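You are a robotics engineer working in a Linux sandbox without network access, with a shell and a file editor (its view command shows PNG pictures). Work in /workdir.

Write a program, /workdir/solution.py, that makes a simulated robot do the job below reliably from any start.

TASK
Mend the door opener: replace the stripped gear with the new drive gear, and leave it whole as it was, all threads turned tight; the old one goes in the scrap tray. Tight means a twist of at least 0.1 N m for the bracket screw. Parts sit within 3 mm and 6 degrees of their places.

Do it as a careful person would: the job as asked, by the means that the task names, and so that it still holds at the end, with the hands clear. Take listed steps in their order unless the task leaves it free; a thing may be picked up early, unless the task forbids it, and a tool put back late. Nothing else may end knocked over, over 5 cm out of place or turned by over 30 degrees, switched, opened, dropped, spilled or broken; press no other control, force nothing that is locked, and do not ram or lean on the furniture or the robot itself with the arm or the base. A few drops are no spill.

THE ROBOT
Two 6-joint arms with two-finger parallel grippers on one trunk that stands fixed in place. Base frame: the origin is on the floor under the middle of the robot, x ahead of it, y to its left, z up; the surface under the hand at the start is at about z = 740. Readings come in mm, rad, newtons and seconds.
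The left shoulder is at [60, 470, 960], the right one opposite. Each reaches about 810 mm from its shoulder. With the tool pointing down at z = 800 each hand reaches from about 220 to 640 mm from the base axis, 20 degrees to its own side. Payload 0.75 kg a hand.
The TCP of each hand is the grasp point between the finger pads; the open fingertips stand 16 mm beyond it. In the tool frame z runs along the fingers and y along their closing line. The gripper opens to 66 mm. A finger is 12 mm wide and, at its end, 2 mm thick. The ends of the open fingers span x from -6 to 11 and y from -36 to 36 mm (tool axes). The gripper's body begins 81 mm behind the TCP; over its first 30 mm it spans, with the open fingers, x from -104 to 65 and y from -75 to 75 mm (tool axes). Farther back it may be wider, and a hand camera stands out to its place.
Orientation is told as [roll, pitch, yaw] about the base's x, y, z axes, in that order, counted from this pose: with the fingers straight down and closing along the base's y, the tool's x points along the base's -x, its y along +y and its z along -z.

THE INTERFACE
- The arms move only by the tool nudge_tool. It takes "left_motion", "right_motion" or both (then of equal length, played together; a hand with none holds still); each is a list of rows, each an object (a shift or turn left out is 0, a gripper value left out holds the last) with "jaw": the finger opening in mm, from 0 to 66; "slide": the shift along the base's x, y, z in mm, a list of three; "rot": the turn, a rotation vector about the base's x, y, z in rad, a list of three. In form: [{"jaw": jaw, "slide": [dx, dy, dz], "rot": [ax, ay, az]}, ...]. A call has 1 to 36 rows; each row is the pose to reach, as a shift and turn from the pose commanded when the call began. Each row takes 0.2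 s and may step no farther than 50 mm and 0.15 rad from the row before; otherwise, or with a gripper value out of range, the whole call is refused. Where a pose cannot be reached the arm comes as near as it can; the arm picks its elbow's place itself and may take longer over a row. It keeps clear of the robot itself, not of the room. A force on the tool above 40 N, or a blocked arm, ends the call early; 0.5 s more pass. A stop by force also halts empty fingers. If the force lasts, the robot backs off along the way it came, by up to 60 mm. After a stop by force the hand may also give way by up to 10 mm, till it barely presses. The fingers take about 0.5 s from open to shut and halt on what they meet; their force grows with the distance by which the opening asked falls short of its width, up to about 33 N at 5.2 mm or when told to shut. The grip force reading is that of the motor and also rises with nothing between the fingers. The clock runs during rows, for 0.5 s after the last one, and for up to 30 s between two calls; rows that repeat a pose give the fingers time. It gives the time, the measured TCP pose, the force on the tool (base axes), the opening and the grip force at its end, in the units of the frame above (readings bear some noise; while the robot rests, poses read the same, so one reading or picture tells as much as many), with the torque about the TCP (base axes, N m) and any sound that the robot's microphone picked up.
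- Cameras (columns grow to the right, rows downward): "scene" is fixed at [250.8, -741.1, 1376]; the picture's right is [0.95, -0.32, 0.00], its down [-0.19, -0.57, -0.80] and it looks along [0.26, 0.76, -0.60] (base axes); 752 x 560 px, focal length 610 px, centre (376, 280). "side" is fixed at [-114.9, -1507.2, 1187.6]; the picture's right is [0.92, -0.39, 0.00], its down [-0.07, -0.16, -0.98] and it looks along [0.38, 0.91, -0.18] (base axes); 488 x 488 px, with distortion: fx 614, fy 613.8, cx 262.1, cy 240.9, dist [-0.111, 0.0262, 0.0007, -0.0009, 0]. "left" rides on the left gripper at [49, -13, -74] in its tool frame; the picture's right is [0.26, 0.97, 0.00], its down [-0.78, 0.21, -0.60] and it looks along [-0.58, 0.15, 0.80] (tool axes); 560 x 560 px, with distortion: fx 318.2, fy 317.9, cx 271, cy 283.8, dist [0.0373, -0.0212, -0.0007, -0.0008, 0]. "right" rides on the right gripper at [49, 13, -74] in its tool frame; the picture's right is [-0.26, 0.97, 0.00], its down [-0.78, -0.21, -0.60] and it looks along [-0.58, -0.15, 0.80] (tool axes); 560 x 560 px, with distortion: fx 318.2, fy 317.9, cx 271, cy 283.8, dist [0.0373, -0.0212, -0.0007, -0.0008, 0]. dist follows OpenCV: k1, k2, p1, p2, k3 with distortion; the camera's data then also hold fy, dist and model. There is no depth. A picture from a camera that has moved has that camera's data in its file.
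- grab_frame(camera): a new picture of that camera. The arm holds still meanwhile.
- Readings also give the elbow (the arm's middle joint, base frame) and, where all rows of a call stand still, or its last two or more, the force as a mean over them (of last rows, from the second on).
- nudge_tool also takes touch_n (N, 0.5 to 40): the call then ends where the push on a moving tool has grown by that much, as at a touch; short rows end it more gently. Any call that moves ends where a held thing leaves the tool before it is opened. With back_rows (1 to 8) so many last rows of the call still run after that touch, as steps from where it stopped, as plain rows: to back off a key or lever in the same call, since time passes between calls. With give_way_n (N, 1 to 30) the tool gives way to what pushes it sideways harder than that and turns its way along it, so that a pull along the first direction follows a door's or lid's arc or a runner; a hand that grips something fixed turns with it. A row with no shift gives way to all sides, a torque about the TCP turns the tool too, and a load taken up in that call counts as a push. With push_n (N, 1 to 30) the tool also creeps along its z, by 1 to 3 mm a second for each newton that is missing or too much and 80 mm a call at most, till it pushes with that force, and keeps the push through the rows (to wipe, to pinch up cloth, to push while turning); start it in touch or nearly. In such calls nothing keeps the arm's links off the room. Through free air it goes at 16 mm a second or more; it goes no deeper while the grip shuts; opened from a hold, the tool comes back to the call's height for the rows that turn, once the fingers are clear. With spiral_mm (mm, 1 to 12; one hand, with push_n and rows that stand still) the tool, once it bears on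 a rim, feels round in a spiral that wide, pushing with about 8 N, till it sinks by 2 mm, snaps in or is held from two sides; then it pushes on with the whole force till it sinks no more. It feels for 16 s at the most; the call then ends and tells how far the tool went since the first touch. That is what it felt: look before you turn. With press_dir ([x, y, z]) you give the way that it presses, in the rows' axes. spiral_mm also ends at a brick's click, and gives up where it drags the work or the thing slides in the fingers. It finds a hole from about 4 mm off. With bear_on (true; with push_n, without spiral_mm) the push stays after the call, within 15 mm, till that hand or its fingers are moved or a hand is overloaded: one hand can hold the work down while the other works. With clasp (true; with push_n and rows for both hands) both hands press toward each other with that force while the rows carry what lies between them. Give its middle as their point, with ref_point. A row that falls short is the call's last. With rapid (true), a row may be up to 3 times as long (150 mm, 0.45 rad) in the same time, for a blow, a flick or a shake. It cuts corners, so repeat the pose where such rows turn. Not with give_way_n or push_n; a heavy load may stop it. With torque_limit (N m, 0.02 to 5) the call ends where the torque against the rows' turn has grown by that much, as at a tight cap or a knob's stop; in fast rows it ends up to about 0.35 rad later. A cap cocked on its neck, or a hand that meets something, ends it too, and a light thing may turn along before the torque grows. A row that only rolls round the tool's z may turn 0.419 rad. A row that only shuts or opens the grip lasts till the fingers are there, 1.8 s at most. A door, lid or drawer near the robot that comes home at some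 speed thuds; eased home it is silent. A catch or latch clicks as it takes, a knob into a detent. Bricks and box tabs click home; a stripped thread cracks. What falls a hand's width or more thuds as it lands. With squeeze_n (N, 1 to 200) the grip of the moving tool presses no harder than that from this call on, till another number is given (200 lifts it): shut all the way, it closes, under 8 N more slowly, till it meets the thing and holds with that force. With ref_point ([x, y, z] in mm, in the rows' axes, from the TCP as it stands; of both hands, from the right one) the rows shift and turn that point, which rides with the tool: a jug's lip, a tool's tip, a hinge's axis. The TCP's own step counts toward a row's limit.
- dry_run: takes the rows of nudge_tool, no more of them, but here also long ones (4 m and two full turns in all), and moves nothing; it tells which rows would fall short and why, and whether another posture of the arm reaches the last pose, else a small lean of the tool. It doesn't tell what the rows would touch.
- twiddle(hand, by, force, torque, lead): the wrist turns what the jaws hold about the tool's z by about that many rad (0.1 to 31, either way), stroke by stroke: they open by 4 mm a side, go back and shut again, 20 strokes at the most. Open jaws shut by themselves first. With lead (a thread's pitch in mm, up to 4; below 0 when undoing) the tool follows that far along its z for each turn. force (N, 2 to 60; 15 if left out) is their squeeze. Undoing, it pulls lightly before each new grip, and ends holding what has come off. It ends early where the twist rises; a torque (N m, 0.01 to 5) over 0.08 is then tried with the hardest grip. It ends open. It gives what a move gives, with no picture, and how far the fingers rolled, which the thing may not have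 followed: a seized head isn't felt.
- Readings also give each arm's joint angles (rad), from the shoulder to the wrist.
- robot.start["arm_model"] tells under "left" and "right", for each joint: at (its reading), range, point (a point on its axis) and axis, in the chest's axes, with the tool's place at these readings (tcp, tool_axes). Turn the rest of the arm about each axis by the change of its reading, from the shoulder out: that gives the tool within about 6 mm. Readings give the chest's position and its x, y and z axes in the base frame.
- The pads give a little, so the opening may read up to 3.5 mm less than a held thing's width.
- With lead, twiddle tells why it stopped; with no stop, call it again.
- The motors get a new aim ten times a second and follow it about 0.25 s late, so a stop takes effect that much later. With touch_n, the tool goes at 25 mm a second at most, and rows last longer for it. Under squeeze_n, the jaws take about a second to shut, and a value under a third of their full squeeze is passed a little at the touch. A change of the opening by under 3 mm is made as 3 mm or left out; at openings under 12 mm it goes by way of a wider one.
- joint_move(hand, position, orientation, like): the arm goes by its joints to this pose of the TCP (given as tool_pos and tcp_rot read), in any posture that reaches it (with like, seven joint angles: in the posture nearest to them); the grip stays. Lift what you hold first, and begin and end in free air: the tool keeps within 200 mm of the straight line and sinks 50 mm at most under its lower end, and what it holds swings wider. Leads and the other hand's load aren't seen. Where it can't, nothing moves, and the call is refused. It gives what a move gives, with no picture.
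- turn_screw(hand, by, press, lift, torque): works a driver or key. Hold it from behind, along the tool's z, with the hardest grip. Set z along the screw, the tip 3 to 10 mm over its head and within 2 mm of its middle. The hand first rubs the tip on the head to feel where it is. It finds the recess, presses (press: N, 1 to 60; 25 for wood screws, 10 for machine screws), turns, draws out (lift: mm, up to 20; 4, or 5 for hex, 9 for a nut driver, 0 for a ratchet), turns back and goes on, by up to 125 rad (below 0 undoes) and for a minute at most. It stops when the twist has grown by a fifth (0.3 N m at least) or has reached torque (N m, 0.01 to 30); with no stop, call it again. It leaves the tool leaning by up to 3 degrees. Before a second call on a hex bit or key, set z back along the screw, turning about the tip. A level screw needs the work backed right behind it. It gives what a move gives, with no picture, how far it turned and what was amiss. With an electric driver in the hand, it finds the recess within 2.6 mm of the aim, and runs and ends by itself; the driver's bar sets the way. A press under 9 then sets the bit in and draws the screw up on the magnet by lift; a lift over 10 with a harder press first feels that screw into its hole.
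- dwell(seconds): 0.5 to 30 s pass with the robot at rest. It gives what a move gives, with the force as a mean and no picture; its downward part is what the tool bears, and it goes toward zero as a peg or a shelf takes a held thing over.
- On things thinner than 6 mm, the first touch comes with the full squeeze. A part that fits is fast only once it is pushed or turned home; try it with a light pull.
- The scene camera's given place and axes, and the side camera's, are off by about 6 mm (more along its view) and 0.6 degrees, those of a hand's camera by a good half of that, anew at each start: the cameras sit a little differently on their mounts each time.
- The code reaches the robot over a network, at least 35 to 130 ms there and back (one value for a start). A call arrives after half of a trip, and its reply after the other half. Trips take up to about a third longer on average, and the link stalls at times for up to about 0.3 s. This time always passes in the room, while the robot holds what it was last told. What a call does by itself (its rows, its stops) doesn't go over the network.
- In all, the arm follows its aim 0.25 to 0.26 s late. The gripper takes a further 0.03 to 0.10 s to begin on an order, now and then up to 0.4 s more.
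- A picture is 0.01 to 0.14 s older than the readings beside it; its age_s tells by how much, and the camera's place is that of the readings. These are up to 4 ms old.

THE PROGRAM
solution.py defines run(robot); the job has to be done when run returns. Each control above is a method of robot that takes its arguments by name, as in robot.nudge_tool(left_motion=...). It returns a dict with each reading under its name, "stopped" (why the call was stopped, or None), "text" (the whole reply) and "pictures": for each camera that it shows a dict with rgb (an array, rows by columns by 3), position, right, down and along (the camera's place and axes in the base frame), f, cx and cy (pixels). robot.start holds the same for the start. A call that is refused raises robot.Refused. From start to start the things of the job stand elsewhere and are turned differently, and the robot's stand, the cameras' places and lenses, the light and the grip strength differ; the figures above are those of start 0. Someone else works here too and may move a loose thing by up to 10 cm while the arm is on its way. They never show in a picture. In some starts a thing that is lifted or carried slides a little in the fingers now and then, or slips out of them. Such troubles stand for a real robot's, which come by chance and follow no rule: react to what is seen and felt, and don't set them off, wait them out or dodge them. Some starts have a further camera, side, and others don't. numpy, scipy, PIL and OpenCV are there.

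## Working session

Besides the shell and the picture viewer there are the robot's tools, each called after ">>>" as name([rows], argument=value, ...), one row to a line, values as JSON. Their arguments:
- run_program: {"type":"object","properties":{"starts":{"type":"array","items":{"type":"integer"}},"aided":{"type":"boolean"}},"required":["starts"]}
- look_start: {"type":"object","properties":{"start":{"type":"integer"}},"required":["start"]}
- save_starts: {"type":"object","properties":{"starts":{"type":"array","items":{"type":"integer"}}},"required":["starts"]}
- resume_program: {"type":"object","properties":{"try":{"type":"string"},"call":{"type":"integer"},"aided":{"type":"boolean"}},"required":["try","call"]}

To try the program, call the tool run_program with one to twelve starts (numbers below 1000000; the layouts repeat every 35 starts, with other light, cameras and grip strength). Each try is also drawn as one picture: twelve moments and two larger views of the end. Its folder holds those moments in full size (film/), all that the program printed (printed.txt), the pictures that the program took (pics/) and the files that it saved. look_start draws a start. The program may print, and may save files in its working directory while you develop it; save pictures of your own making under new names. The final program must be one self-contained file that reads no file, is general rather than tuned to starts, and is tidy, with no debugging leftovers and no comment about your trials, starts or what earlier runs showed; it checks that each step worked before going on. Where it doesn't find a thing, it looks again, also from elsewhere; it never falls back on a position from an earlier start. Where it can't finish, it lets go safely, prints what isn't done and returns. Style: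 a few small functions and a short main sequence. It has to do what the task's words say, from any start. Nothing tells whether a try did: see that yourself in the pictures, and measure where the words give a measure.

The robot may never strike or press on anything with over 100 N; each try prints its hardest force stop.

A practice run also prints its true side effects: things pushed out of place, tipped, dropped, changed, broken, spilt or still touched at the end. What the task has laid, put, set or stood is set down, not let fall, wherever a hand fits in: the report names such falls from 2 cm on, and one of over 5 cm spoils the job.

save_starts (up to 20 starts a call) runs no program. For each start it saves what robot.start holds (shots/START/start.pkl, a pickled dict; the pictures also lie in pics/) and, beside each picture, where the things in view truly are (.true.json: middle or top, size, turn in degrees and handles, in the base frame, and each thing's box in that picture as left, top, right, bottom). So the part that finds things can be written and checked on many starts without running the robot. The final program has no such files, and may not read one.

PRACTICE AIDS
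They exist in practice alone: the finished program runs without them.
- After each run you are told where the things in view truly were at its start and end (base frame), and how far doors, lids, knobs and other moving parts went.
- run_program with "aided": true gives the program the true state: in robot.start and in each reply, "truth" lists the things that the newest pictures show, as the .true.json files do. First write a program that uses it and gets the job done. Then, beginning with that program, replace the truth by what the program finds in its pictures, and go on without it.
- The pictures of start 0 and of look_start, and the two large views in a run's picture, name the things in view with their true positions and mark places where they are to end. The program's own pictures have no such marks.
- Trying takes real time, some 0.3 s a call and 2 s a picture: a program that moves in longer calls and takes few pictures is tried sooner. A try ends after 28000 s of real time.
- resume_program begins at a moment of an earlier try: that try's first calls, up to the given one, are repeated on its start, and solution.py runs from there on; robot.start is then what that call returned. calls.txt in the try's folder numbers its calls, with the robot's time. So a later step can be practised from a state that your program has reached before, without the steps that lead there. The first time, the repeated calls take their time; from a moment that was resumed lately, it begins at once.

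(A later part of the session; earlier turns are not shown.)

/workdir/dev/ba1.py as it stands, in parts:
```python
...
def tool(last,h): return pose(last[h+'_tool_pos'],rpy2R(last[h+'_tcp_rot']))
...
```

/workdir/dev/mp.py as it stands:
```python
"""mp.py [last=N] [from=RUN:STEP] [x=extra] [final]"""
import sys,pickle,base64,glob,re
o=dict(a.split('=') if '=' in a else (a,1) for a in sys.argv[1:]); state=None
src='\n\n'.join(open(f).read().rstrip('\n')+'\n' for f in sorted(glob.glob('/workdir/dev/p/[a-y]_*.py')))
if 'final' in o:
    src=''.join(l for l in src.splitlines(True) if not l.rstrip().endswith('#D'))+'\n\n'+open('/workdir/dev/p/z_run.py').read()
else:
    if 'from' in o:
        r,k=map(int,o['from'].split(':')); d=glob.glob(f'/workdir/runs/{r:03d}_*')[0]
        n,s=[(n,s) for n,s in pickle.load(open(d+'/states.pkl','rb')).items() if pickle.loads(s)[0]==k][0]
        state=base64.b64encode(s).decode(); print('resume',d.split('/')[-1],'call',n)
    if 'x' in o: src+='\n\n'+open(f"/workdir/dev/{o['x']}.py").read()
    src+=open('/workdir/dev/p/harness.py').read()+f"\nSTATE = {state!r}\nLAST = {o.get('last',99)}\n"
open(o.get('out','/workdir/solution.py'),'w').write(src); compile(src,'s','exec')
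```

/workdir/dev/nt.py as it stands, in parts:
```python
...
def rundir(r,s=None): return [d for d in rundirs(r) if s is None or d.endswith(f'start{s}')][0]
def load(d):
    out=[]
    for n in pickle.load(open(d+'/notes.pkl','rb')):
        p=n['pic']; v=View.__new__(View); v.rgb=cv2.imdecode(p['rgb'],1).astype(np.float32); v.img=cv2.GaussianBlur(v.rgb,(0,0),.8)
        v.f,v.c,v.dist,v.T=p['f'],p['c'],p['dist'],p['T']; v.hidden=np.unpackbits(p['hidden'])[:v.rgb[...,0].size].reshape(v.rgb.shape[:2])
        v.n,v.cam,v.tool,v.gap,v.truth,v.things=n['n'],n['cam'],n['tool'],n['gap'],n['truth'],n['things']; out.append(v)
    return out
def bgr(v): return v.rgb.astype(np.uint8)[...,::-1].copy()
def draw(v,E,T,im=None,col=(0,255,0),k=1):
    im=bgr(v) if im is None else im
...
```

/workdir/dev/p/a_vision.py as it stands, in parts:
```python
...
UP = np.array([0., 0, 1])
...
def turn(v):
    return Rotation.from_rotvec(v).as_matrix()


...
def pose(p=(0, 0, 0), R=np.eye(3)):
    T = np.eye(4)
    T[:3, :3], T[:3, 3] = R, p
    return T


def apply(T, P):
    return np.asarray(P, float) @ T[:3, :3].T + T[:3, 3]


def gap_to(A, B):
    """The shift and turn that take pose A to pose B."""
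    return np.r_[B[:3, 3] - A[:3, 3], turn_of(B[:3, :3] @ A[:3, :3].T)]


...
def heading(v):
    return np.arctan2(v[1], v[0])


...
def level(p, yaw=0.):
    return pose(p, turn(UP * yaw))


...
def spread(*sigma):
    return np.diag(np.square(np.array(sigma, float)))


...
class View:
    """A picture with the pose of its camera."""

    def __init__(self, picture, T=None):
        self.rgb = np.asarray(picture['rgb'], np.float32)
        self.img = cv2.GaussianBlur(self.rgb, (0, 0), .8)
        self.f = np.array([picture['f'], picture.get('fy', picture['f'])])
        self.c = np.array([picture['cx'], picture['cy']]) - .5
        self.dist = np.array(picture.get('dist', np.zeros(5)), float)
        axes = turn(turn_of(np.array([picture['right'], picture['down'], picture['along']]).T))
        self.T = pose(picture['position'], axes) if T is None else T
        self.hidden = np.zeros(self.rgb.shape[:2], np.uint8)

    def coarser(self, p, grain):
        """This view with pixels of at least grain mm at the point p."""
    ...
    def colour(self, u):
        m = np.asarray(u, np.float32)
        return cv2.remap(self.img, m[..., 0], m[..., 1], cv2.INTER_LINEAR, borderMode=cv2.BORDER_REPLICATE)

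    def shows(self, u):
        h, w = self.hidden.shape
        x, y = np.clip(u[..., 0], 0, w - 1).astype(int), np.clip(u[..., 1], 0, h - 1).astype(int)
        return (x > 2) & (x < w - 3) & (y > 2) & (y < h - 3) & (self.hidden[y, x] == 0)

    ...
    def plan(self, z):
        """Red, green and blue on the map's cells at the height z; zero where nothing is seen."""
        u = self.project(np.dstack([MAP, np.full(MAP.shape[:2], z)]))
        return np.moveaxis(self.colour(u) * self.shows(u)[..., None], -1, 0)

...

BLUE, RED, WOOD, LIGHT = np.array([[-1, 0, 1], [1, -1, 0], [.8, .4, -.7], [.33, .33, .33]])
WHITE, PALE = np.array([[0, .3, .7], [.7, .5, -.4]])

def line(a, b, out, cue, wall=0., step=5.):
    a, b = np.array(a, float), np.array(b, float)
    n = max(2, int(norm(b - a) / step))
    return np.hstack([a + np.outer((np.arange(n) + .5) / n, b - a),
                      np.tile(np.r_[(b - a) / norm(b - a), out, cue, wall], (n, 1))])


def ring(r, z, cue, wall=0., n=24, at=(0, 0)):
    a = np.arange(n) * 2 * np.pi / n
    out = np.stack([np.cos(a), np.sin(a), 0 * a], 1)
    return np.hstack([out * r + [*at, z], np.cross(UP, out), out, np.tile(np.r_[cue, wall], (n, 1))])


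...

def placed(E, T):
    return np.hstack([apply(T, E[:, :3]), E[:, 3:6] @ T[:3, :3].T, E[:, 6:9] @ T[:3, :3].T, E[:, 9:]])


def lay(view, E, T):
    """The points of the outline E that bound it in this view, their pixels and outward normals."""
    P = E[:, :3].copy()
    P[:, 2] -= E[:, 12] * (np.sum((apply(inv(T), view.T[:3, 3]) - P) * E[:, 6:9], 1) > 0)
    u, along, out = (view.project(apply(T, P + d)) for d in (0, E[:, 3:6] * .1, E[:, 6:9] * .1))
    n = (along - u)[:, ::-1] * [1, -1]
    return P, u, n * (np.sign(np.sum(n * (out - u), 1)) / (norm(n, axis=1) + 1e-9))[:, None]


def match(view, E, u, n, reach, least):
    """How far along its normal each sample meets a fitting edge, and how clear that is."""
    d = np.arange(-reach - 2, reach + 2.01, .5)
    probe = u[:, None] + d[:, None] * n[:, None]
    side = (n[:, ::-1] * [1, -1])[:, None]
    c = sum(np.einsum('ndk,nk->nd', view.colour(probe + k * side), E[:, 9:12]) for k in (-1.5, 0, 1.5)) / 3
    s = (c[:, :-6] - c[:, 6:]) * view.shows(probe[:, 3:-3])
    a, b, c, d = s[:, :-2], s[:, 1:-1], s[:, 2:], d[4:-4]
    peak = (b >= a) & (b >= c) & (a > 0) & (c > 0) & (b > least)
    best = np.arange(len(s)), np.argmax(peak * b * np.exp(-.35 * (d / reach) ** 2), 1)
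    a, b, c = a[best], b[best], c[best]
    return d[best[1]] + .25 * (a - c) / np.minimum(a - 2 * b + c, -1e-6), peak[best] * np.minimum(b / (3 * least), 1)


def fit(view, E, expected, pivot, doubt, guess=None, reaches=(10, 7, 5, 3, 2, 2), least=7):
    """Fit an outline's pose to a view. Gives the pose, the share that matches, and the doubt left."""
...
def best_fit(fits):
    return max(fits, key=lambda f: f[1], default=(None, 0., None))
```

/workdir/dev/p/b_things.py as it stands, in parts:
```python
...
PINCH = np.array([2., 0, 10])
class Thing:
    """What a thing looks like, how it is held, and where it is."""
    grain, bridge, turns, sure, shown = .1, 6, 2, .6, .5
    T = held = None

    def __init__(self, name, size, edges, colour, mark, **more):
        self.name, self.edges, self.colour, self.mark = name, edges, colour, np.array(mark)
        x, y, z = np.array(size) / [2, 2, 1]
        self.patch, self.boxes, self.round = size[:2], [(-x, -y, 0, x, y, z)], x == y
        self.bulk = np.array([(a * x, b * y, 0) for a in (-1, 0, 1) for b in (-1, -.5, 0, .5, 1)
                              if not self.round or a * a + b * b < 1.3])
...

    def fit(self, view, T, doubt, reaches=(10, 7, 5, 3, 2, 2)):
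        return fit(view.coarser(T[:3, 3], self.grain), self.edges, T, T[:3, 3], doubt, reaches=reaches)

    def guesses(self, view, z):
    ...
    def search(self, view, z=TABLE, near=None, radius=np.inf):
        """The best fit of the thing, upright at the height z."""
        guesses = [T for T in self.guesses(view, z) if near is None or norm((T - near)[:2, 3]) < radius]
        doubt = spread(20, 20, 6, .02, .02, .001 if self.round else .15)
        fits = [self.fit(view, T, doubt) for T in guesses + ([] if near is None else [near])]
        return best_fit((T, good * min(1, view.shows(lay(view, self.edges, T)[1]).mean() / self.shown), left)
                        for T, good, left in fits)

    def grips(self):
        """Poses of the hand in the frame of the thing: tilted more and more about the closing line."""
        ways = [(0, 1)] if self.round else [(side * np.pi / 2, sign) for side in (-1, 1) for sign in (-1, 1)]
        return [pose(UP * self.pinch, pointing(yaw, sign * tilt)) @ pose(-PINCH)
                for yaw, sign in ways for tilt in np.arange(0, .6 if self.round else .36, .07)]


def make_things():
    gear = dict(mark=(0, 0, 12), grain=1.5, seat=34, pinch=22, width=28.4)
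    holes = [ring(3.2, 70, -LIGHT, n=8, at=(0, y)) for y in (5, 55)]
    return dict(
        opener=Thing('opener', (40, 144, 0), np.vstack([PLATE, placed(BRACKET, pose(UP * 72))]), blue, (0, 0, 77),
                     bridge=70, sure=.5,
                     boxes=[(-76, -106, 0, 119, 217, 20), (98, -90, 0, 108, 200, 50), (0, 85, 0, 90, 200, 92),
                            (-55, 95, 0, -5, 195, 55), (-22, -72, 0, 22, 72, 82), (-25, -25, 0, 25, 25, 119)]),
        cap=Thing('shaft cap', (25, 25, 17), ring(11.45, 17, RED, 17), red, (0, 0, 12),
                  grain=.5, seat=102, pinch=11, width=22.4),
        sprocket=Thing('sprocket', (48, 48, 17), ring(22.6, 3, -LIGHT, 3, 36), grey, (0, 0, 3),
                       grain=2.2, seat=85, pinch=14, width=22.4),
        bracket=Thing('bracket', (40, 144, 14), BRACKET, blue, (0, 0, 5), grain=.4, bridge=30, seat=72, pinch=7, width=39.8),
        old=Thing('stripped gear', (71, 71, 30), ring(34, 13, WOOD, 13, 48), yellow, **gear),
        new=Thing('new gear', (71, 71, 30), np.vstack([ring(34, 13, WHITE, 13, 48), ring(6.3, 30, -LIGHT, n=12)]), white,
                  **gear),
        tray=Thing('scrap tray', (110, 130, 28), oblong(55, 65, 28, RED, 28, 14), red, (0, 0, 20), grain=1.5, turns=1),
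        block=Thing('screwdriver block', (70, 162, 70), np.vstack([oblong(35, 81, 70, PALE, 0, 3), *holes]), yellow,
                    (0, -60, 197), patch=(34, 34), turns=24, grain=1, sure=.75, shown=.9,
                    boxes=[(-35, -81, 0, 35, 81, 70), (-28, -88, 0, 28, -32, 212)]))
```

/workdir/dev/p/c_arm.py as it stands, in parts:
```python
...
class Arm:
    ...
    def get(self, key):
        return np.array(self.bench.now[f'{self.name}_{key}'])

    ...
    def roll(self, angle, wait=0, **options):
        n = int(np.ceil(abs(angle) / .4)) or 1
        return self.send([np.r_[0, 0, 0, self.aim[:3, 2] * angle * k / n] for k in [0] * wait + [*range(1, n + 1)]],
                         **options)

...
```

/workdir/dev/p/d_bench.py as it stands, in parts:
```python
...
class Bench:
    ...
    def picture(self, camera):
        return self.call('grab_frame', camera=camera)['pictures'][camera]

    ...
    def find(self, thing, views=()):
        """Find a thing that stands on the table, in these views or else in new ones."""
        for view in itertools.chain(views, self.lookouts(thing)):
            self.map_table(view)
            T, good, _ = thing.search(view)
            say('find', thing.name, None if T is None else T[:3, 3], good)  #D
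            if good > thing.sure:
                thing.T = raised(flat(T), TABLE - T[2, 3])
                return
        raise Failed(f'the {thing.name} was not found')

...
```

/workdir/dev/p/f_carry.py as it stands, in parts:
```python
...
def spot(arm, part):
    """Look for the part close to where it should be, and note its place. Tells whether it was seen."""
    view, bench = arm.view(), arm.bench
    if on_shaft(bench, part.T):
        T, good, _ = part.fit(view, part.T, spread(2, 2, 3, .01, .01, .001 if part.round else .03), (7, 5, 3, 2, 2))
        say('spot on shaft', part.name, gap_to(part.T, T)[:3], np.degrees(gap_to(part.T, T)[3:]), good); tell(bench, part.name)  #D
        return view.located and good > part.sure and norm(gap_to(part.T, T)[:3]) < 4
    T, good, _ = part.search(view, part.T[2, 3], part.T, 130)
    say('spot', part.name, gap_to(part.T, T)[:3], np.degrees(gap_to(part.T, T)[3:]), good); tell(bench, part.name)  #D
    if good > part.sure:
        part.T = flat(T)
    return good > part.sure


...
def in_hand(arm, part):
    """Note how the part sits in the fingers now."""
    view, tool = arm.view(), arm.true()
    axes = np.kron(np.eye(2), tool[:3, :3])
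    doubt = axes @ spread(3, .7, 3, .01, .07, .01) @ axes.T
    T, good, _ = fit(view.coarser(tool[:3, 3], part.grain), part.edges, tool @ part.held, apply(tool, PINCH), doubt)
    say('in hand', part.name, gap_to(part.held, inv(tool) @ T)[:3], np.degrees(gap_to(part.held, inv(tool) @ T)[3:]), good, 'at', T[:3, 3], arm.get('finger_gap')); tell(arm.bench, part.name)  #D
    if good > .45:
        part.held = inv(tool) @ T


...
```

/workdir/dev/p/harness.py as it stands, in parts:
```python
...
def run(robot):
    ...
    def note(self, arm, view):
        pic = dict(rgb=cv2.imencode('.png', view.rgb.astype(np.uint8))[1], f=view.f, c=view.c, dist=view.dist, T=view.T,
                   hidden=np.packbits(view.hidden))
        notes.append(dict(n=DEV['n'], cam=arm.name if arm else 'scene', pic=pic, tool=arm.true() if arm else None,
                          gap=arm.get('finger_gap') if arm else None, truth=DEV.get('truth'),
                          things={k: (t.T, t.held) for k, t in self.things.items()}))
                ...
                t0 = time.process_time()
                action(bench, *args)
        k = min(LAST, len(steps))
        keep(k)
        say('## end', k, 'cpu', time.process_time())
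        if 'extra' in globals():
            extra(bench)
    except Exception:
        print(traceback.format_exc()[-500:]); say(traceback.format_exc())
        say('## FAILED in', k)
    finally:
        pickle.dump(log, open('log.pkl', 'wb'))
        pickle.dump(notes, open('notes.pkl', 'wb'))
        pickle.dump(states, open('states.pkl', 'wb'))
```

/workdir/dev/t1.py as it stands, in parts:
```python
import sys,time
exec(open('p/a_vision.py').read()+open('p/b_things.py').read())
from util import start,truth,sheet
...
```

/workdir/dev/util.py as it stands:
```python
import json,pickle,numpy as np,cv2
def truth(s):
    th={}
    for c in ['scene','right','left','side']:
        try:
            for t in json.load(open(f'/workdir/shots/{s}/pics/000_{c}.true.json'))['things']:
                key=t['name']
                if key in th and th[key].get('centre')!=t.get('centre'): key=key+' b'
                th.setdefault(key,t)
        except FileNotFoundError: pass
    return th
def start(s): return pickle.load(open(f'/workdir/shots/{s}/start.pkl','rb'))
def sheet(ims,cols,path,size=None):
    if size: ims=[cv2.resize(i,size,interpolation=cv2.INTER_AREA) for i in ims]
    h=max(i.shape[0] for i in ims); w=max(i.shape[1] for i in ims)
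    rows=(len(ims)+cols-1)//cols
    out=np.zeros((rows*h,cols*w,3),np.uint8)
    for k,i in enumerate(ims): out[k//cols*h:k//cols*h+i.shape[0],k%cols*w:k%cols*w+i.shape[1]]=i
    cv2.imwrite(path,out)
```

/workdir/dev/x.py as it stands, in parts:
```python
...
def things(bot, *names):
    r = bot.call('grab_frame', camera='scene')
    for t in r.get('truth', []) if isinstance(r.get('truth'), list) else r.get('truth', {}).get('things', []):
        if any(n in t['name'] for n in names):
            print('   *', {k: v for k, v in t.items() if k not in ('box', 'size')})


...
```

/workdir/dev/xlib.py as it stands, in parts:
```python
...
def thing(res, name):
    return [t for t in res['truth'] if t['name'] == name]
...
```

View /workdir/dev/a.png

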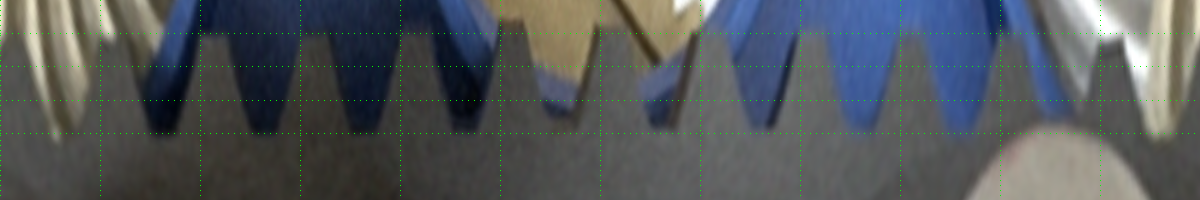

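```bash
cd /workdir/dev; python3 - <<'E'
s=open('p/a_vision.py').read()
s=s.replace("""        self.rgb = np.asarray(picture['rgb'], np.float32)
""","""        self.rgb = np.dstack([picture['rgb'], np.max(picture['rgb'], 2)]).astype(np.float32)
""").replace('''"""A picture with the pose of its camera."""''','''"""A picture (red, green, blue and the brightest of them) with the pose of its camera."""''')
s=s.replace("return np.moveaxis(self.colour(u) * self.shows(u)[..., None], -1, 0)","return np.moveaxis(self.colour(u)[..., :3] * self.shows(u)[..., None], -1, 0)")
s=s.replace("""BLUE, RED, WOOD, LIGHT = np.array([[-1, 0, 1], [1, -1, 0], [.8, .4, -.7], [.33, .33, .33]])
WHITE, PALE = np.array([[0, .3, .7], [.7, .5, -.4]])""","""BLUE, RED, WOOD, PALE = np.array([[-1, 0, 1, 0], [1, -1, 0, 0], [.8, .4, -.7, 0], [.7, .5, -.4, 0]])
WHITE, LIGHT, DARK = np.array([[0, .3, .7, 0], [.33, .33, .33, 0], [0, 0, 0, -1]])""")
s=s.replace("E[:, 9:12]","E[:, 9:13]").replace("E[:, 12]","E[:, 13]")
s=s.replace('''def placed(''','''def toothed(root, tip, count, z, cue, wall):
    a = (np.arange(count)[:, None] + [-.375, -.15, .15, .375]).ravel() * 2 * np.pi / count
    P = np.c_[np.c_[np.cos(a), np.sin(a)] * np.tile([root, tip, tip, root], count)[:, None], np.full(len(a), z)]
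    return np.vstack([line(p, q, np.cross(q - p, UP) / norm(q - p), cue, wall) for p, q in zip(P, np.roll(P, -1, 0))])


def placed(''')
open('p/a_vision.py','w').write(s)
s=open('p/b_things.py').read()
s=s.replace("ring(22.6, 3, -LIGHT, 3, 36), grey, (0, 0, 3),\n                       grain=2.2,","toothed(20, 25.6, 12, 3, DARK, 3), grey, (0, 0, 3),\n                       grain=.6, phases=(0, .13, .26, .39),")
s=s.replace("grain, bridge, turns, sure, shown = .1, 6, 2, .6, .5","grain, bridge, turns, phases, sure, shown = .1, 6, 2, (0,), .6, .5")
s=s.replace('''    def fit(self, view, T, doubt, reaches=(10, 7, 5, 3, 2, 2)):
        return fit(view.coarser(T[:3, 3], self.grain), self.edges, T, T[:3, 3], doubt, reaches=reaches)
''','''    def fit(self, view, T, shift, tilt, reaches=(10, 7, 5, 3, 2, 2), axes=np.eye(3), height=0):
        """The pose near T that fits best, and how well. Shift and tilt are the doubts along and about the axes."""
        view, axes = view.coarser(T[:3, 3], self.grain), np.kron(np.eye(2), axes)
        doubt = axes @ spread(*shift, *tilt, .1) @ axes.T
        found, good, _ = best_fit(fit(view, self.edges, T @ level((0, 0, 0), phase), apply(T, UP * height), doubt,
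                                      reaches=reaches) for phase in self.phases)
        if self.round:
            found = found @ level((0, 0, 0), -heading((inv(T) @ found)[:, 0]))
        return found, good * min(1, view.shows(lay(view, self.edges, found)[1]).mean() / self.shown)
''')
a=s.index("        doubt = spread(20, 20, 6"); b=s.index("    def grips")
s=s[:a]+'''        return best_fit(self.fit(view, T, (20, 20, 6), (.02, .02)) for T in guesses + ([] if near is None else [near]))

'''+s[b:]
open('p/b_things.py','w').write(s)
s=open('p/a_vision.py').read()
s=s.replace("default=(None, 0., None)","default=(None, 0.)")
open('p/a_vision.py','w').write(s)
s=open('p/d_bench.py').read()
s=s.replace("T, good, _ = thing.search(view)","T, good = thing.search(view)")
open('p/d_bench.py','w').write(s)
s=open('p/f_carry.py').read()
s=s.replace("T, good, _ = part.fit(view, part.T, spread(2, 2, 3, .01, .01, .001 if part.round else .03), (7, 5, 3, 2, 2))","T, good = part.fit(view, part.T, (2, 2, 3), (.01, .01), (5, 3, 2, 2))")
s=s.replace("T, good, _ = part.search","T, good = part.search")
s=s.replace('''    axes = np.kron(np.eye(2), tool[:3, :3])
    doubt = axes @ spread(3, .7, 3, .01, .07, .01) @ axes.T
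    T, good, _ = fit(view.coarser(tool[:3, 3], part.grain), part.edges, tool @ part.held, apply(tool, PINCH), doubt)
''','''    axes = turn(UP * heading(np.cross(tool[:3, 1], UP)))
    T, good = part.fit(view, tool @ part.held, (3, .7, 3), (.01, .07), axes=axes, height=part.pinch)
''')
open('p/f_carry.py','w').write(s)
s=open('nt.py').read()
s=s.replace("v.rgb=cv2.imdecode(p['rgb'],1).astype(np.float32);","im=cv2.imdecode(p['rgb'],1); v.rgb=np.dstack([im,im.max(2)]).astype(np.float32);").replace("v.rgb.astype(np.uint8)[...,::-1]","v.rgb.astype(np.uint8)[...,2::-1]").replace("astype(np.uint8)[...,::-1].copy()\n    for a","astype(np.uint8)[...,2::-1].copy()\n    for a")
open('nt.py','w').write(s)
s=open('p/harness.py').read()
s=s.replace("view.rgb.astype(np.uint8)","view.rgb[..., :3].astype(np.uint8)").replace("print(traceback.format_exc()[-500:]); ","print(traceback.format_exc()[-200:]); ")
open('p/harness.py','w').write(s)
E
python3 - <<'E'
import sys; sys.path.insert(0,'/workdir/dev')
from nt import *
for s in (26,4):
    v=load(rundir(35,s))[-1]; t=make_things()['sprocket']; T=v.things['sprocket'][0]
    F,g=t.fit(v,T,(2,2,3),(.01,.01),(5,3,2,2)); print(gap_to(T,F),g)
    F,g=t.fit(v,pose((3,-3,2))@T,(20,20,6),(.02,.02)); print(gap_to(T,F),g)
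E
python3 mp.py
```

```text
[-0.56  0.2   1.01 -0.   -0.   -0.  ] 0.5415884970072593
[ 1.05 -0.25  2.29  0.   -0.    0.  ] 0.27949207889008965
[-0.55  0.2   1.16 -0.   -0.   -0.  ] 0.5200218304328629
[ 1.61 -0.37  1.67  0.   -0.    0.  ] 0.2586917749677238
```

>>> run_program(starts=[26,4], aided=true)

```text
start 26: the program ran to its end; ended at 71 s after 43 calls; force stops 0; side effects: none; picture: runs/036_start26/film.png
truly, at the start (base frame, mm): new drive gear middle [585.0, 292.0, 755.0], turned 28.0 degrees; bearing bracket middle [450.0, 10.0, 818.0], turned -90.0 degrees; chain sprocket middle [450.0, 10.0, 833.0], turned -90.0 degrees; bracket screw middle [450.0, 68.0, 811.0], turned -90.0 degrees; bracket screw middle [450.0, -48.0, 811.0], turned -90.0 degrees; shaft cap middle [450.0, 10.0, 851.0], turned -90.0 degrees; stripped gear middle [450.0, 10.0, 789.0], turned -90.0 degrees; scrap tray inside top [578.0, -189.0, 744.0], turned -7.0 degrees; cross screwdriver middle [398.0, -365.0, 848.0], turned -110.0 degrees; screw block middle [397.0, -301.0, 775.0], turned -92.0 degrees; scrap tray middle [578.0, -189.0, 754.0], turned -97.0 degrees
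truly, at the end (base frame, mm): new drive gear middle [585.0, 292.0, 755.0], turned 28.0 degrees; bearing bracket middle [450.0, 10.0, 818.0], turned -90.0 degrees; chain sprocket middle [450.0, 10.0, 833.0], turned -90.0 degrees; bracket screw middle [450.0, 68.0, 811.0], turned -90.0 degrees; bracket screw middle [450.0, -48.0, 811.0], turned -90.0 degrees; shaft cap middle [335.0, 11.0, 748.0], turned -99.0 degrees; stripped gear middle [450.0, 10.0, 789.0], turned -90.0 degrees; scrap tray inside top [578.0, -189.0, 744.0], turned -7.0 degrees; cross screwdriver middle [398.0, -365.0, 848.0], turned -110.0 degrees; scrap tray middle [578.0, -189.0, 754.0], turned -97.0 degrees; screw block middle [397.0, -301.0, 775.0], turned -92.0 degrees; leaflet middle [798.0, 72.0, 873.0], turned -101.0 degrees
art, grip, start)
    ~~~~^^^^^^^^^^^^^^^^^^^^^^^^
  File "solution.py", line 825, in take
    raise Missed(f'the {part.name} is not where it was')
<run_path>.Missed: the sprocket is not where it was

  43    71 ## FAILED in 2

start 4: the program ran to its end; ended at 68 s after 39 calls; force stops 0; side effects: none; picture: runs/036_start4/film.png
truly, at the start (base frame, mm): new drive gear middle [366.0, 326.0, 755.0], turned 27.0 degrees; bearing bracket middle [350.0, 60.0, 818.0], turned -90.0 degrees; chain sprocket middle [350.0, 60.0, 833.0], turned -90.0 degrees; bracket screw middle [350.0, 118.0, 811.0], turned -90.0 degrees; bracket screw middle [350.0, 2.0, 811.0], turned -90.0 degrees; shaft cap middle [350.0, 60.0, 851.0], turned -90.0 degrees; stripped gear middle [350.0, 60.0, 789.0], turned -90.0 degrees; scrap tray inside top [466.0, -116.0, 744.0], turned 13.0 degrees; cross screwdriver middle [315.0, -286.0, 848.0], turned -118.0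 degrees; screw block middle [323.0, -224.0, 775.0], turned -100.0 degrees; scrap tray middle [466.0, -116.0, 754.0], turned -77.0 degrees
truly, at the end (base frame, mm): new drive gear middle [366.0, 326.0, 755.0], turned 27.0 degrees; bearing bracket middle [350.0, 60.0, 818.0], turned -90.0 degrees; chain sprocket middle [350.0, 60.0, 833.0], turned -90.0 degrees; bracket screw middle [350.0, 118.0, 811.0], turned -90.0 degrees; bracket screw middle [350.0, 2.0, 811.0], turned -90.0 degrees; shaft cap middle [257.0, -72.0, 748.0], turned -65.0 degrees; stripped gear middle [350.0, 60.0, 789.0], turned -90.0 degrees; scrap tray inside top [466.0, -116.0, 744.0], turned 13.0 degrees; cross screwdriver middle [315.0, -286.0, 848.0], turned -118.0 degrees; scrap tray middle [466.0, -116.0, 754.0], turned -77.0 degrees; screw block middle [323.0, -224.0, 775.0], turned -100.0 degrees; leaflet middle [698.0, 137.0, 873.0], turned -90.0 degrees
art, grip, start)
    ~~~~^^^^^^^^^^^^^^^^^^^^^^^^
  File "solution.py", line 825, in take
    raise Missed(f'the {part.name} is not where it was')
<run_path>.Missed: the sprocket is not where it was

  39    68 ## FAILED in 2
```

```bash
cd /workdir/runs; cat 036_start26/say.txt | cut -c1-170 | grep -v -e route -e locate | sed -n '/## 2/,$p'
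```

```text
  38    62 ## 2 take off the sprocket
  38    62 spot sprocket 50.10 [306. -64. 740.]
  38    62 choose sprocket left cost 14.00 tilt 8.02 [(array([447.,  18., 825.]), np.float64(0.0), 46), (array([306., -64., 740.]), np.float64(0.0), 49)]
  43    71 spot on shaft sprocket [-0.58  0.13  0.86] [-0.03  0.02  0.  ] 0.55
  43    71    * chain sprocket [450.0, 10.0, 833.0] -90.00 0
  43    71 Traceback (most recent call last):
  File "solution.py", line 989, in run
    action(bench, *args)
    ~~~~~~^^^^^^^^^^^^^^
  File "solution.py", line 895, in park
    move(bench, part, place)
    ~~~~^^^^^^^^^^^^^^^^^^^^
  File "solution.py", line 883, in move
    take(arm, part, grip, start)
    ~~~~^^^^^^^^^^^^^^^^^^^^^^^^
  File "solution.py", line 825, in take
    raise Missed(f'the {part.name} is not where it was')
<run_path>.Missed: the sprocket is not where it was

  43    71 ## FAILED in 2
```

```bash
cd /workdir/dev; python3 - <<'E'
from nt import *
ims=[]
for s in (26,4):
    v=load(rundir(36,s))[-1]; t=make_things()['sprocket']; T=v.things['sprocket'][0]
    c=v.coarser(T[:3,3],t.grain); print(c.rgb.shape)
    fs=[fit(c,t.edges,T@level((0,0,0),p),T[:3,3],spread(2,2,3,.01,.01,.1),reaches=(5,3,2,2)) for p in t.phases]; print([round(f[1],2) for f in fs])
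    F=best_fit(fs)[0]; K=5
    P,u,n=lay(c,t.edges,F); off,w=match(c,t.edges,u,n,2,7)
    im=cv2.resize(bgr(c),None,fx=K,fy=K,interpolation=cv2.INTER_CUBIC)
    for a,b,o,ww in zip(u,n,off,w):
        p=((a+.5)*K).astype(int); cv2.line(im,tuple(p),tuple((p+b*8).astype(int)),(0,255,0) if ww>0 and abs(o)<1.2 else (0,0,255))
    x,y=(u.mean(0)*K-250).astype(int).clip(0); ims.append(im[y:y+500,x:x+500])
sheet(ims,2,'a.png')
E
```

```text
(417, 417, 4)
[np.float64(0.55), np.float64(0.52), np.float64(0.17), np.float64(0.21)]
(420, 420, 4)
[np.float64(0.54), np.float64(0.53), np.float64(0.17), np.float64(0.16)]
```

View /workdir/dev/a.png

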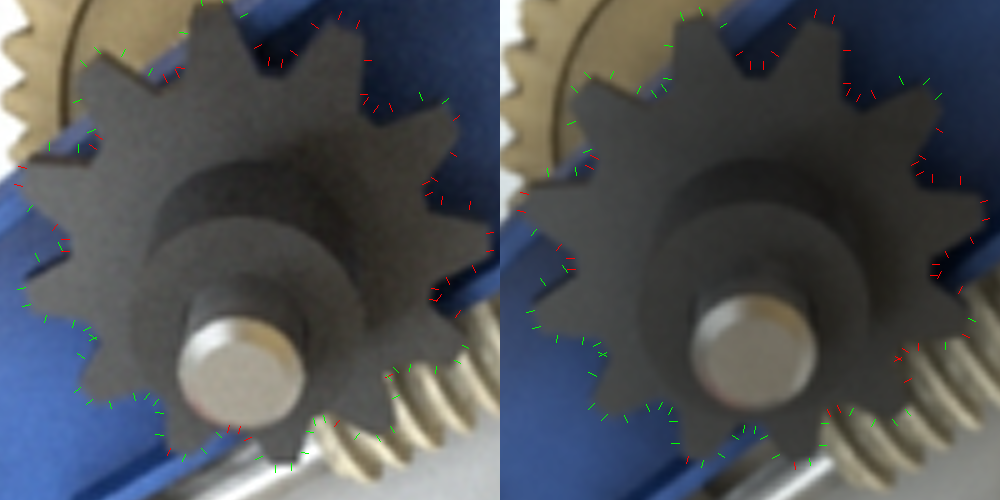

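```bash
cd /workdir/dev; python3 - <<'E'
s=open('p/a_vision.py').read()
s=s.replace("""        self.rgb = np.dstack([picture['rgb'], np.max(picture['rgb'], 2)]).astype(np.float32)
""","""        rgb = np.asarray(picture['rgb'], np.float32)
        self.rgb = np.dstack([rgb, 1.5 * rgb.max(2) - rgb.min(2)])
""").replace("(red, green, blue and the brightest of them)","(red, green, blue, and how far it is from dark grey)")
open('p/a_vision.py','w').write(s)
s=open('p/harness.py').read()
open('p/harness.py','w').write(s)
s=open('nt.py').read()
s=s.replace("im=cv2.imdecode(p['rgb'],1); v.rgb=np.dstack([im,im.max(2)]).astype(np.float32);","im=cv2.imdecode(p['rgb'],1).astype(np.float32); v.rgb=np.dstack([im,1.5*im.max(2)-im.min(2)]);")
open('nt.py','w').write(s)
E
python3 - <<'E'
import sys; sys.path.insert(0,'/workdir/dev')
from nt import *
for tip,wall,z in ((25.6,3,3),(25.6,2,3),(25.6,3,4),(25.2,2,3),(25.6,4,4)):
  for s in (26,4):
    v=load(rundir(36,s))[-1]; t=make_things()['sprocket']; T=v.things['sprocket'][0]; t.edges=toothed(20,tip,12,z,DARK,wall)
    F,g=t.fit(v,T,(2,2,3),(.01,.01),(5,3,2,2)); print(tip,wall,z,gap_to(T,F)[:3],'%.2f'%g,end='   ')
    for d in ((3,-3,2),(-2,1,0)):
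        F,g=t.fit(v,pose(d)@T,(20,20,6),(.02,.02)); print(gap_to(T,F)[:3],'%.2f'%g,end='  ')
    print()
E
```

```text
25.6 3 3 [-0.58  0.25  1.12] 0.78   [-0.69  0.37  1.44] 0.78  [-0.68  0.36  1.44] 0.78  
25.6 3 3 [-0.64  0.45  1.66] 0.83   [-0.73  0.55  2.04] 0.84  [-0.7   0.53  1.98] 0.85  
25.6 2 3 [-0.82  0.49  1.52] 0.75   [-0.95  0.61  1.87] 0.75  [-0.94  0.6   1.86] 0.76  
25.6 2 3 [-0.82  0.59  1.94] 0.83   [-0.92  0.7   2.36] 0.81  [-0.89  0.67  2.2 ] 0.85  
25.6 3 4 [-0.62  0.3   0.24] 0.78   [-0.68  0.31  0.46] 0.79  [-0.7   0.37  0.47] 0.78  
25.6 3 4 [-0.66  0.48  0.76] 0.84   [-0.75  0.57  1.12] 0.83  [-0.71  0.53  1.04] 0.85  
25.2 2 3 [-1.29  0.91  2.75] 0.79   [-1.5   1.13  3.37] 0.80  [-1.49  1.12  3.31] 0.79  
25.2 2 3 [-1.23  0.96  3.29] 0.85   [-1.38  1.14  3.92] 0.85  [-1.35  1.11  3.76] 0.88  
25.6 4 4 [-0.34 -0.03 -0.28] 0.75   [-0.4   0.03 -0.13] 0.75  [-0.4   0.06 -0.07] 0.78  
25.6 4 4 [-0.47  0.33  0.51] 0.81   [-0.54  0.4   0.74] 0.81  [-0.5   0.38  0.62] 0.81  
```

```bash
cd /workdir/dev; sed -i 's/toothed(20, 25.6, 12, 3, DARK, 3)/toothed(20, 25.7, 12, 4, DARK, 4)/' p/b_things.py; python3 mp.py
```

```text
(no output)
```

>>> run_program(starts=[26,4], aided=true)

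```text
start 26: the program ran to its end; ended at 124 s after 76 calls; force stops 0; side effects: opn sprocket is still touched; picture: runs/037_start26/film.png
truly, at the start (base frame, mm): new drive gear middle [585.0, 292.0, 755.0], turned 28.0 degrees; bearing bracket middle [450.0, 10.0, 818.0], turned -90.0 degrees; chain sprocket middle [450.0, 10.0, 833.0], turned -90.0 degrees; bracket screw middle [450.0, 68.0, 811.0], turned -90.0 degrees; bracket screw middle [450.0, -48.0, 811.0], turned -90.0 degrees; shaft cap middle [450.0, 10.0, 851.0], turned -90.0 degrees; stripped gear middle [450.0, 10.0, 789.0], turned -90.0 degrees; scrap tray inside top [578.0, -189.0, 744.0], turned -7.0 degrees; cross screwdriver middle [398.0, -365.0, 848.0], turned -110.0 degrees; screw block middle [397.0, -301.0, 775.0], turned -92.0 degrees; scrap tray middle [578.0, -189.0, 754.0], turned -97.0 degrees
truly, at the end (base frame, mm): new drive gear middle [585.0, 292.0, 755.0], turned 28.0 degrees; bearing bracket middle [450.0, 10.0, 818.0], turned -90.0 degrees; chain sprocket middle [449.0, 12.0, 882.0], turned -88.0 degrees; bracket screw middle [450.0, 68.0, 811.0], turned -90.0 degrees; bracket screw middle [450.0, -48.0, 811.0], turned -90.0 degrees; shaft cap middle [335.0, 12.0, 748.0], turned -99.0 degrees; stripped gear middle [450.0, 10.0, 789.0], turned -90.0 degrees; scrap tray inside top [578.0, -189.0, 744.0], turned -7.0 degrees; cross screwdriver middle [398.0, -365.0, 848.0], turned -110.0 degrees; scrap tray middle [578.0, -189.0, 754.0], turned -97.0 degrees; screw block middle [397.0, -301.0, 775.0], turned -92.0 degrees; leaflet middle [798.0, 72.0, 873.0], turned -101.0 degrees
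  put(arm, part, grip, end)
    ~~~^^^^^^^^^^^^^^^^^^^^^^
  File "solution.py", line 869, in put
    raise Missed(f'the {part.name} does not go down')
<run_path>.Missed: the sprocket does not go down

  76   124 ## FAILED in 3

start 4: the program ran to its end; ended at 154 s after 96 calls; force stops 0; side effects: none; picture: runs/037_start4/film.png
truly, at the start (base frame, mm): new drive gear middle [366.0, 326.0, 755.0], turned 27.0 degrees; bearing bracket middle [350.0, 60.0, 818.0], turned -90.0 degrees; chain sprocket middle [350.0, 60.0, 833.0], turned -90.0 degrees; bracket screw middle [350.0, 118.0, 811.0], turned -90.0 degrees; bracket screw middle [350.0, 2.0, 811.0], turned -90.0 degrees; shaft cap middle [350.0, 60.0, 851.0], turned -90.0 degrees; stripped gear middle [350.0, 60.0, 789.0], turned -90.0 degrees; scrap tray inside top [466.0, -116.0, 744.0], turned 13.0 degrees; cross screwdriver middle [315.0, -286.0, 848.0], turned -118.0 degrees; screw block middle [323.0, -224.0, 775.0], turned -100.0 degrees; scrap tray middle [466.0, -116.0, 754.0], turned -77.0 degrees
truly, at the end (base frame, mm): new drive gear middle [366.0, 326.0, 755.0], turned 27.0 degrees; bearing bracket middle [350.0, 60.0, 818.0], turned -90.0 degrees; chain sprocket middle [350.0, 60.0, 833.0], turned -90.0 degrees; bracket screw middle [350.0, 118.0, 811.0], turned -90.0 degrees; bracket screw middle [350.0, 2.0, 811.0], turned -90.0 degrees; shaft cap middle [350.0, 60.0, 851.0], turned -69.0 degrees; stripped gear middle [350.0, 60.0, 789.0], turned -90.0 degrees; scrap tray inside top [466.0, -116.0, 744.0], turned 13.0 degrees; cross screwdriver middle [315.0, -286.0, 848.0], turned -118.0 degrees; scrap tray middle [466.0, -116.0, 754.0], turned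 -77.0 degrees; screw block middle [323.0, -224.0, 775.0], turned -100.0 degrees; leaflet middle [698.0, 137.0, 873.0], turned -90.0 degrees
  96   154 ## end 5 cpu 12.61
```

```bash
cd /workdir/runs; cat 037_start26/say.txt | cut -c1-170 | grep -v -e route -e locate | sed -n '/## 2/,$p'
```

```text
  38    61 ## 2 take off the sprocket
  38    61 spot sprocket 50.10 [306. -64. 740.]
  38    61 choose sprocket left cost 14.00 tilt 8.02 [(array([447.,  18., 825.]), np.float64(0.0), 46), (array([306., -64., 740.]), np.float64(0.0), 49)]
  43    71 spot on shaft sprocket [-0.38 -0.01 -0.2 ] [-0.01  0.04  0.  ] 0.71
  43    71    * chain sprocket [450.0, 10.0, 833.0] -90.00 0
  49    79 pinched sprocket [ 0.19 -0.75  0.5 ] 22.4 [ 5.  -5.3  2.6]
  54    89 in hand sprocket [ 0.69 -0.02  0.62] [ 0.14  1.12 -0.02] 0.79 at [306.04 -62.97 767.82] 22.4
  54    89    * chain sprocket [310.0, -72.0, 777.0] -105.00 0
  56    91 over [0.38 0.84 0.46] [0.36 0.21 0.09]
  57    94 low [ 0.33  1.73 -0.87] [-3.2  7.2  3.6]
  59    96 pressed [ 0.95  0.29 -1.09] [-3.3  7.3  8.1]
  62   100 spot sprocket [ 0.59  0.63 -0.84] [  0.28  -0.22 155.28] 0.78
  62   100    * chain sprocket [311.0, -73.0, 748.0] -105.00 0
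  62   100 ## 3 put the sprocket back
  62   100 choose sprocket left cost 14.00 tilt 8.02 [(array([307., -63., 739.]), np.float64(-0.0), 49), (array([447.,  18., 825.]), np.float64(0.0), 46)]
  65   103 spot sprocket [-0.35  0.25  0.23] [0.1  0.33 0.  ] 0.76
  65   103    * chain sprocket [311.0, -73.0, 748.0] -105.00 0
  68   108 pinched sprocket [ 0.77 -0.64  0.21] 22.1 [ 1.5 -2.   2.2]
  73   117 in hand sprocket [-1.43  0.03  0.21] [0.11 2.41 0.01] 0.79 at [446.91  17.89 869.02] 22.1
  73   117    * chain sprocket [451.0, 10.0, 877.0] -88.00 1
  74   118 over [ 0.21  0.59 -0.91] [0.31 0.19 0.07]
  75   121 low [ 2.36 -2.55 20.45] [-4.   4.9 12.8]
  75   121 pressed [ 2.36 -2.55 20.45] [-4.   4.9 12.8]
  76   124 Traceback (most recent call last):
  File "solution.py", line 990, in run
    action(bench, *args)
    ~~~~~~^^^^^^^^^^^^^^
  File "solution.py", line 900, in refit
    move(bench, part, bench.seat(part))
    ~~~~^^^^^^^^^^^^^^^^^^^^^^^^^^^^^^^
  File "solution.py", line 885, in move
    put(arm, part, grip, end)
    ~~~^^^^^^^^^^^^^^^^^^^^^^
  File "solution.py", line 869, in put
    raise Missed(f'the {part.name} does not go down')
<run_path>.Missed: the sprocket does not go down

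  76   124 ## FAILED in 3
```

```bash
cd /workdir/dev; cat > lg.py <<'E'
import pickle,glob,sys,numpy as np
np.set_printoptions(precision=2,suppress=True,linewidth=220)
a=sys.argv[1:]
d=glob.glob(f'/workdir/runs/{int(a[0]):03d}_start{a[1]}')[0]
for i,n,kw,r in pickle.load(open(d+'/log.pkl','rb')):
    if not int(a[2])<=i<=int(a[3]): continue
    h='left' if 'left_motion' in kw or kw.get('hand')=='left' else 'right'
    if h+'_tool_pos' not in r or n=='grab_frame': print(i,n,kw); continue
    m=kw.get(h+'_motion',[{}])
    t=[l for l in r['text'].split('\n') if not l.startswith(('left_', 'right_', 'chest', 'clock','truth'))]
    print(i,h[0],len(m),np.array(m[-1].get('slide',[])).round(0),m[-1].get('jaw'),'->',np.array(r[h+'_tool_pos']),'F',np.array(r[h+'_ft_force']),'gap',r[h+'_finger_gap'],' '.join(t)[:200])
E
python3 lg.py 37 26 46 76 | grep -v grab; cat ../runs/037_start4/say.txt | cut -c1-170 | grep -v -e route -e locate | sed -n '/## 3/,$p'
```

```text
46 l 2 [ 0. -1.  7.] None -> [455.3  16.1 849.3] F [ 5.7 -5.6  1.7] gap 46.2 left joints allow a turn about the tool's z of: [2.967, -2.967]
47 l 2 [ 0.  0. -1.] None -> [455.2  15.9 849.2] F [ 4.7 -4.1  0.8] gap 46.2 left joints allow a turn about the tool's z of: [2.967, -2.967]
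48 l 2 [-0.  0. -1.] None -> [454.6  15.5 847.6] F [ 4.9 -5.9  2. ] gap 46.2 left joints allow a turn about the tool's z of: [2.967, -2.967]
49 l 3 [0. 0. 0.] 0 -> [454.4  15.5 847.3] F [ 5.  -5.3  2.6] gap 22.4 left joints allow a turn about the tool's z of: [2.967, -2.967]
50 l 13 [-0.  1. 54.] None -> [453.4  16.6 889.7] F [-3.2  3.9 -3.3] gap 22.4 left joints allow a turn about the tool's z of: [2.967, -2.967]
51 l 2 [-5.  4.  6.] None -> [449.7  21.2 894. ] F [ 11.9 -14.2   0.5] gap 22.4 left joints allow a turn about the tool's z of: [2.967, -2.967]
52 l 11 [-137.  -86.  -15.] None -> [314.9 -64.  893.8] F [-3.2  7.3 -1.4] gap 22.4 left joints allow a turn about the tool's z of: [2.967, -2.967]
53 l 9 [   2.    0. -108.] None -> [316.  -64.6 790.8] F [ 1.3 -2.3  2.1] gap 22.4 left joints allow a turn about the tool's z of: [2.967, -2.967]
55 l 2 [ 1. -4. 12.] None -> [316.3 -64.5 793.3] F [-5.   9.7 -1. ] gap 22.4 left joints allow a turn about the tool's z of: [2.967, -2.967]
56 l 2 [-0. -0. -2.] None -> [316.3 -64.7 793.5] F [-4.6  9.7 -0.1] gap 22.4 left joints allow a turn about the tool's z of: [2.967, -2.967]
57 l 10 [ -1.   2. -38.] None -> [316.2 -63.8 762.2] F [-3.2  7.2  3.6] gap 22.4 left joints allow a turn about the tool's z of: [2.967, -2.967]
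58 l 1 [-0. -0. -3.] None -> [316.6 -64.8 762. ] F [-0.7  3.4  4.9] gap 22.4 left joints allow a turn about the tool's z of: [2.967, -2.967]
59 l 1 [-0. -0. -3.] None -> [316.8 -65.3 761.9] F [-3.3  7.3  8.1] gap 22.4 left joints allow a turn about the tool's z of: [2.967, -2.967]
60 l 2 [0. 0. 0.] 42.4 -> [316.9 -65.3 761.8] F [ 0.2 -0.9  0.4] gap 42.2 left joints allow a turn about the tool's z of: [2.967, -2.967]
61 l 8 [ 4. -4. 63.] None -> [316.2 -64.9 797.6] F [ 1.4 -3.6 -4. ] gap 42.2 left joints allow a turn about the tool's z of: [2.967, -2.967]
63 l 1 [0. 0. 0.] 46.4 -> [316.7 -64.7 798.1] F [ 1.8 -2.2  0.4] gap 46.2 left joints allow a turn about the tool's z of: [2.967, -2.967]
64 l 2 [-1.  2. -3.] None -> [315.7 -63.8 798.9] F [  6.3 -14.6  -3.1] gap 46.2 left joints allow a turn about the tool's z of: [2.967, -2.967]
66 l 2 [ -1.   2. -18.] None -> [315.4 -64.2 792.6] F [ 3.2 -7.6  0.5] gap 46.2 left joints allow a turn about the tool's z of: [2.967, -2.967]
67 l 8 [ -0.   0. -35.] None -> [315.5 -63.8 761.7] F [-4.8 10.9  1.5] gap 46.2 left joints allow a turn about the tool's z of: [2.967, -2.967]
68 l 3 [0. 0. 0.] 0 -> [316.3 -64.2 761.3] F [ 1.5 -2.   2.2] gap 22.1 left joints allow a turn about the tool's z of: [2.967, -2.967]
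69 l 10 [ 1. -3. 50.] None -> [314.6 -62.  790.4] F [ 1.3 -2.7 -4.7] gap 22.1 left joints allow a turn about the tool's z of: [2.967, -2.967]
70 l 9 [ -3.   6. 102.] None -> [313.4 -61.  893.2] F [ 0.8 -1.1 -4.6] gap 22.1 left joints allow a turn about the tool's z of: [2.967, -2.967]
71 l 11 [138.  84. -16.] None -> [451.9  21.2 896.1] F [-9.5 11.6 -2. ] gap 22.1 left joints allow a turn about the tool's z of: [2.967, -2.967]
72 l 2 [ 0. -6. -5.] None -> [454.3  16.7 890.6] F [-10.1  11.1  -2.4] gap 22.1 left joints allow a turn about the tool's z of: [2.967, -2.967]
74 l 2 [ 1.  0. 14.] None -> [454.3  17.  895.7] F [-4.3  5.1 -3.7] gap 22.1 left joints allow a turn about the tool's z of: [2.967, -2.967]
75 l 14 [  0.  -0. -55.] None -> [456.4  13.8 866.7] F [-4.   4.9 12.8] gap 22.1 left joints allow a turn about the tool's z of: [2.967, -2.967]
76 l 8 [-1.  1. 46.] None -> [453.5  16.7 894.3] F [-9.2 10.7 -2. ] gap 22.1 left joints allow a turn about the tool's z of: [2.967, -2.967]
  56    96 ## 3 put the sprocket back
  56    96 choose sprocket left cost 0.00 tilt 0.00 [(array([329., 405., 741.]), np.float64(-0.0), 52), (array([350.,  59., 825.]), np.float64(-0.0), 49)]
  59    98 spot sprocket [-0.03  0.17  0.52] [-0.09  0.21  0.  ] 0.85
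  59    98    * chain sprocket [335.0, 407.0, 748.0] -49.00 0
  65   106 pinched sprocket [0.68 0.73 0.29] 22.4 [1.7 0.4 0.2]
  70   116 in hand sprocket [ 0.27 -0.2   0.38] [-0.    1.57  0.  ] 0.88 at [348.44  61.18 868.62] 22.4
  70   116    * chain sprocket [349.0, 62.0, 877.0] -90.00 1
  71   117 over [-0.29  0.89  0.52] [0.23 0.01 0.12]
  72   120 low [-0.23 -0.09  0.57] [-0.1  0.3  7.6]
  72   120 pressed [-0.23 -0.09  0.57] [-0.1  0.3  7.6]
  75   124 spot on shaft sprocket [-0.2   0.15  0.19] [ 0.02  0.03 -0.  ] 0.83
  75   124    * chain sprocket [350.0, 60.0, 833.0] -90.00 0
  75   124 ## 4 put the cap back
  75   124 choose shaft cap left cost 1.22 tilt 0.00 [(array([259., -77., 740.]), np.float64(0.35), 15), (array([350.,  59., 842.]), np.float64(-0.0), 62)]
  80   131 spot shaft cap [ 0.74 -0.32 -0.91] [-0.03 -0.02  0.  ] 1.00
  80   131    * shaft cap [258.0, -75.0, 748.0] -65.00 0
  84   137 pinched shaft cap [-0.11 -0.62  0.47] 23.1 [-0.3  0.4  4.4]
  89   145 in hand shaft cap [-0.32  0.06  0.16] [-0.01 -0.02  0.  ] 1.00 at [350.85  58.56 873.15] 23.1
  89   145    * shaft cap [351.0, 60.0, 883.0] -70.00 0
  89   145 over [ 0.6  -0.07  1.16] [-0.1  -0.2   0.06]
  90   148 low [ 1.01 -1.1   5.72] [ 1.7 -1.7  6.7]
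  93   150 pressed [ 0.27 -0.19 -1.47] [-0.8  1.5 11.3]
  96   154 spot on shaft shaft cap [-0.68  0.14 -0.31] [ 0.01 -0.01  0.  ] 1.00
  96   154    * shaft cap [350.0, 60.0, 851.0] -69.00 0
  96   154 ## end 5 cpu 12.61
```

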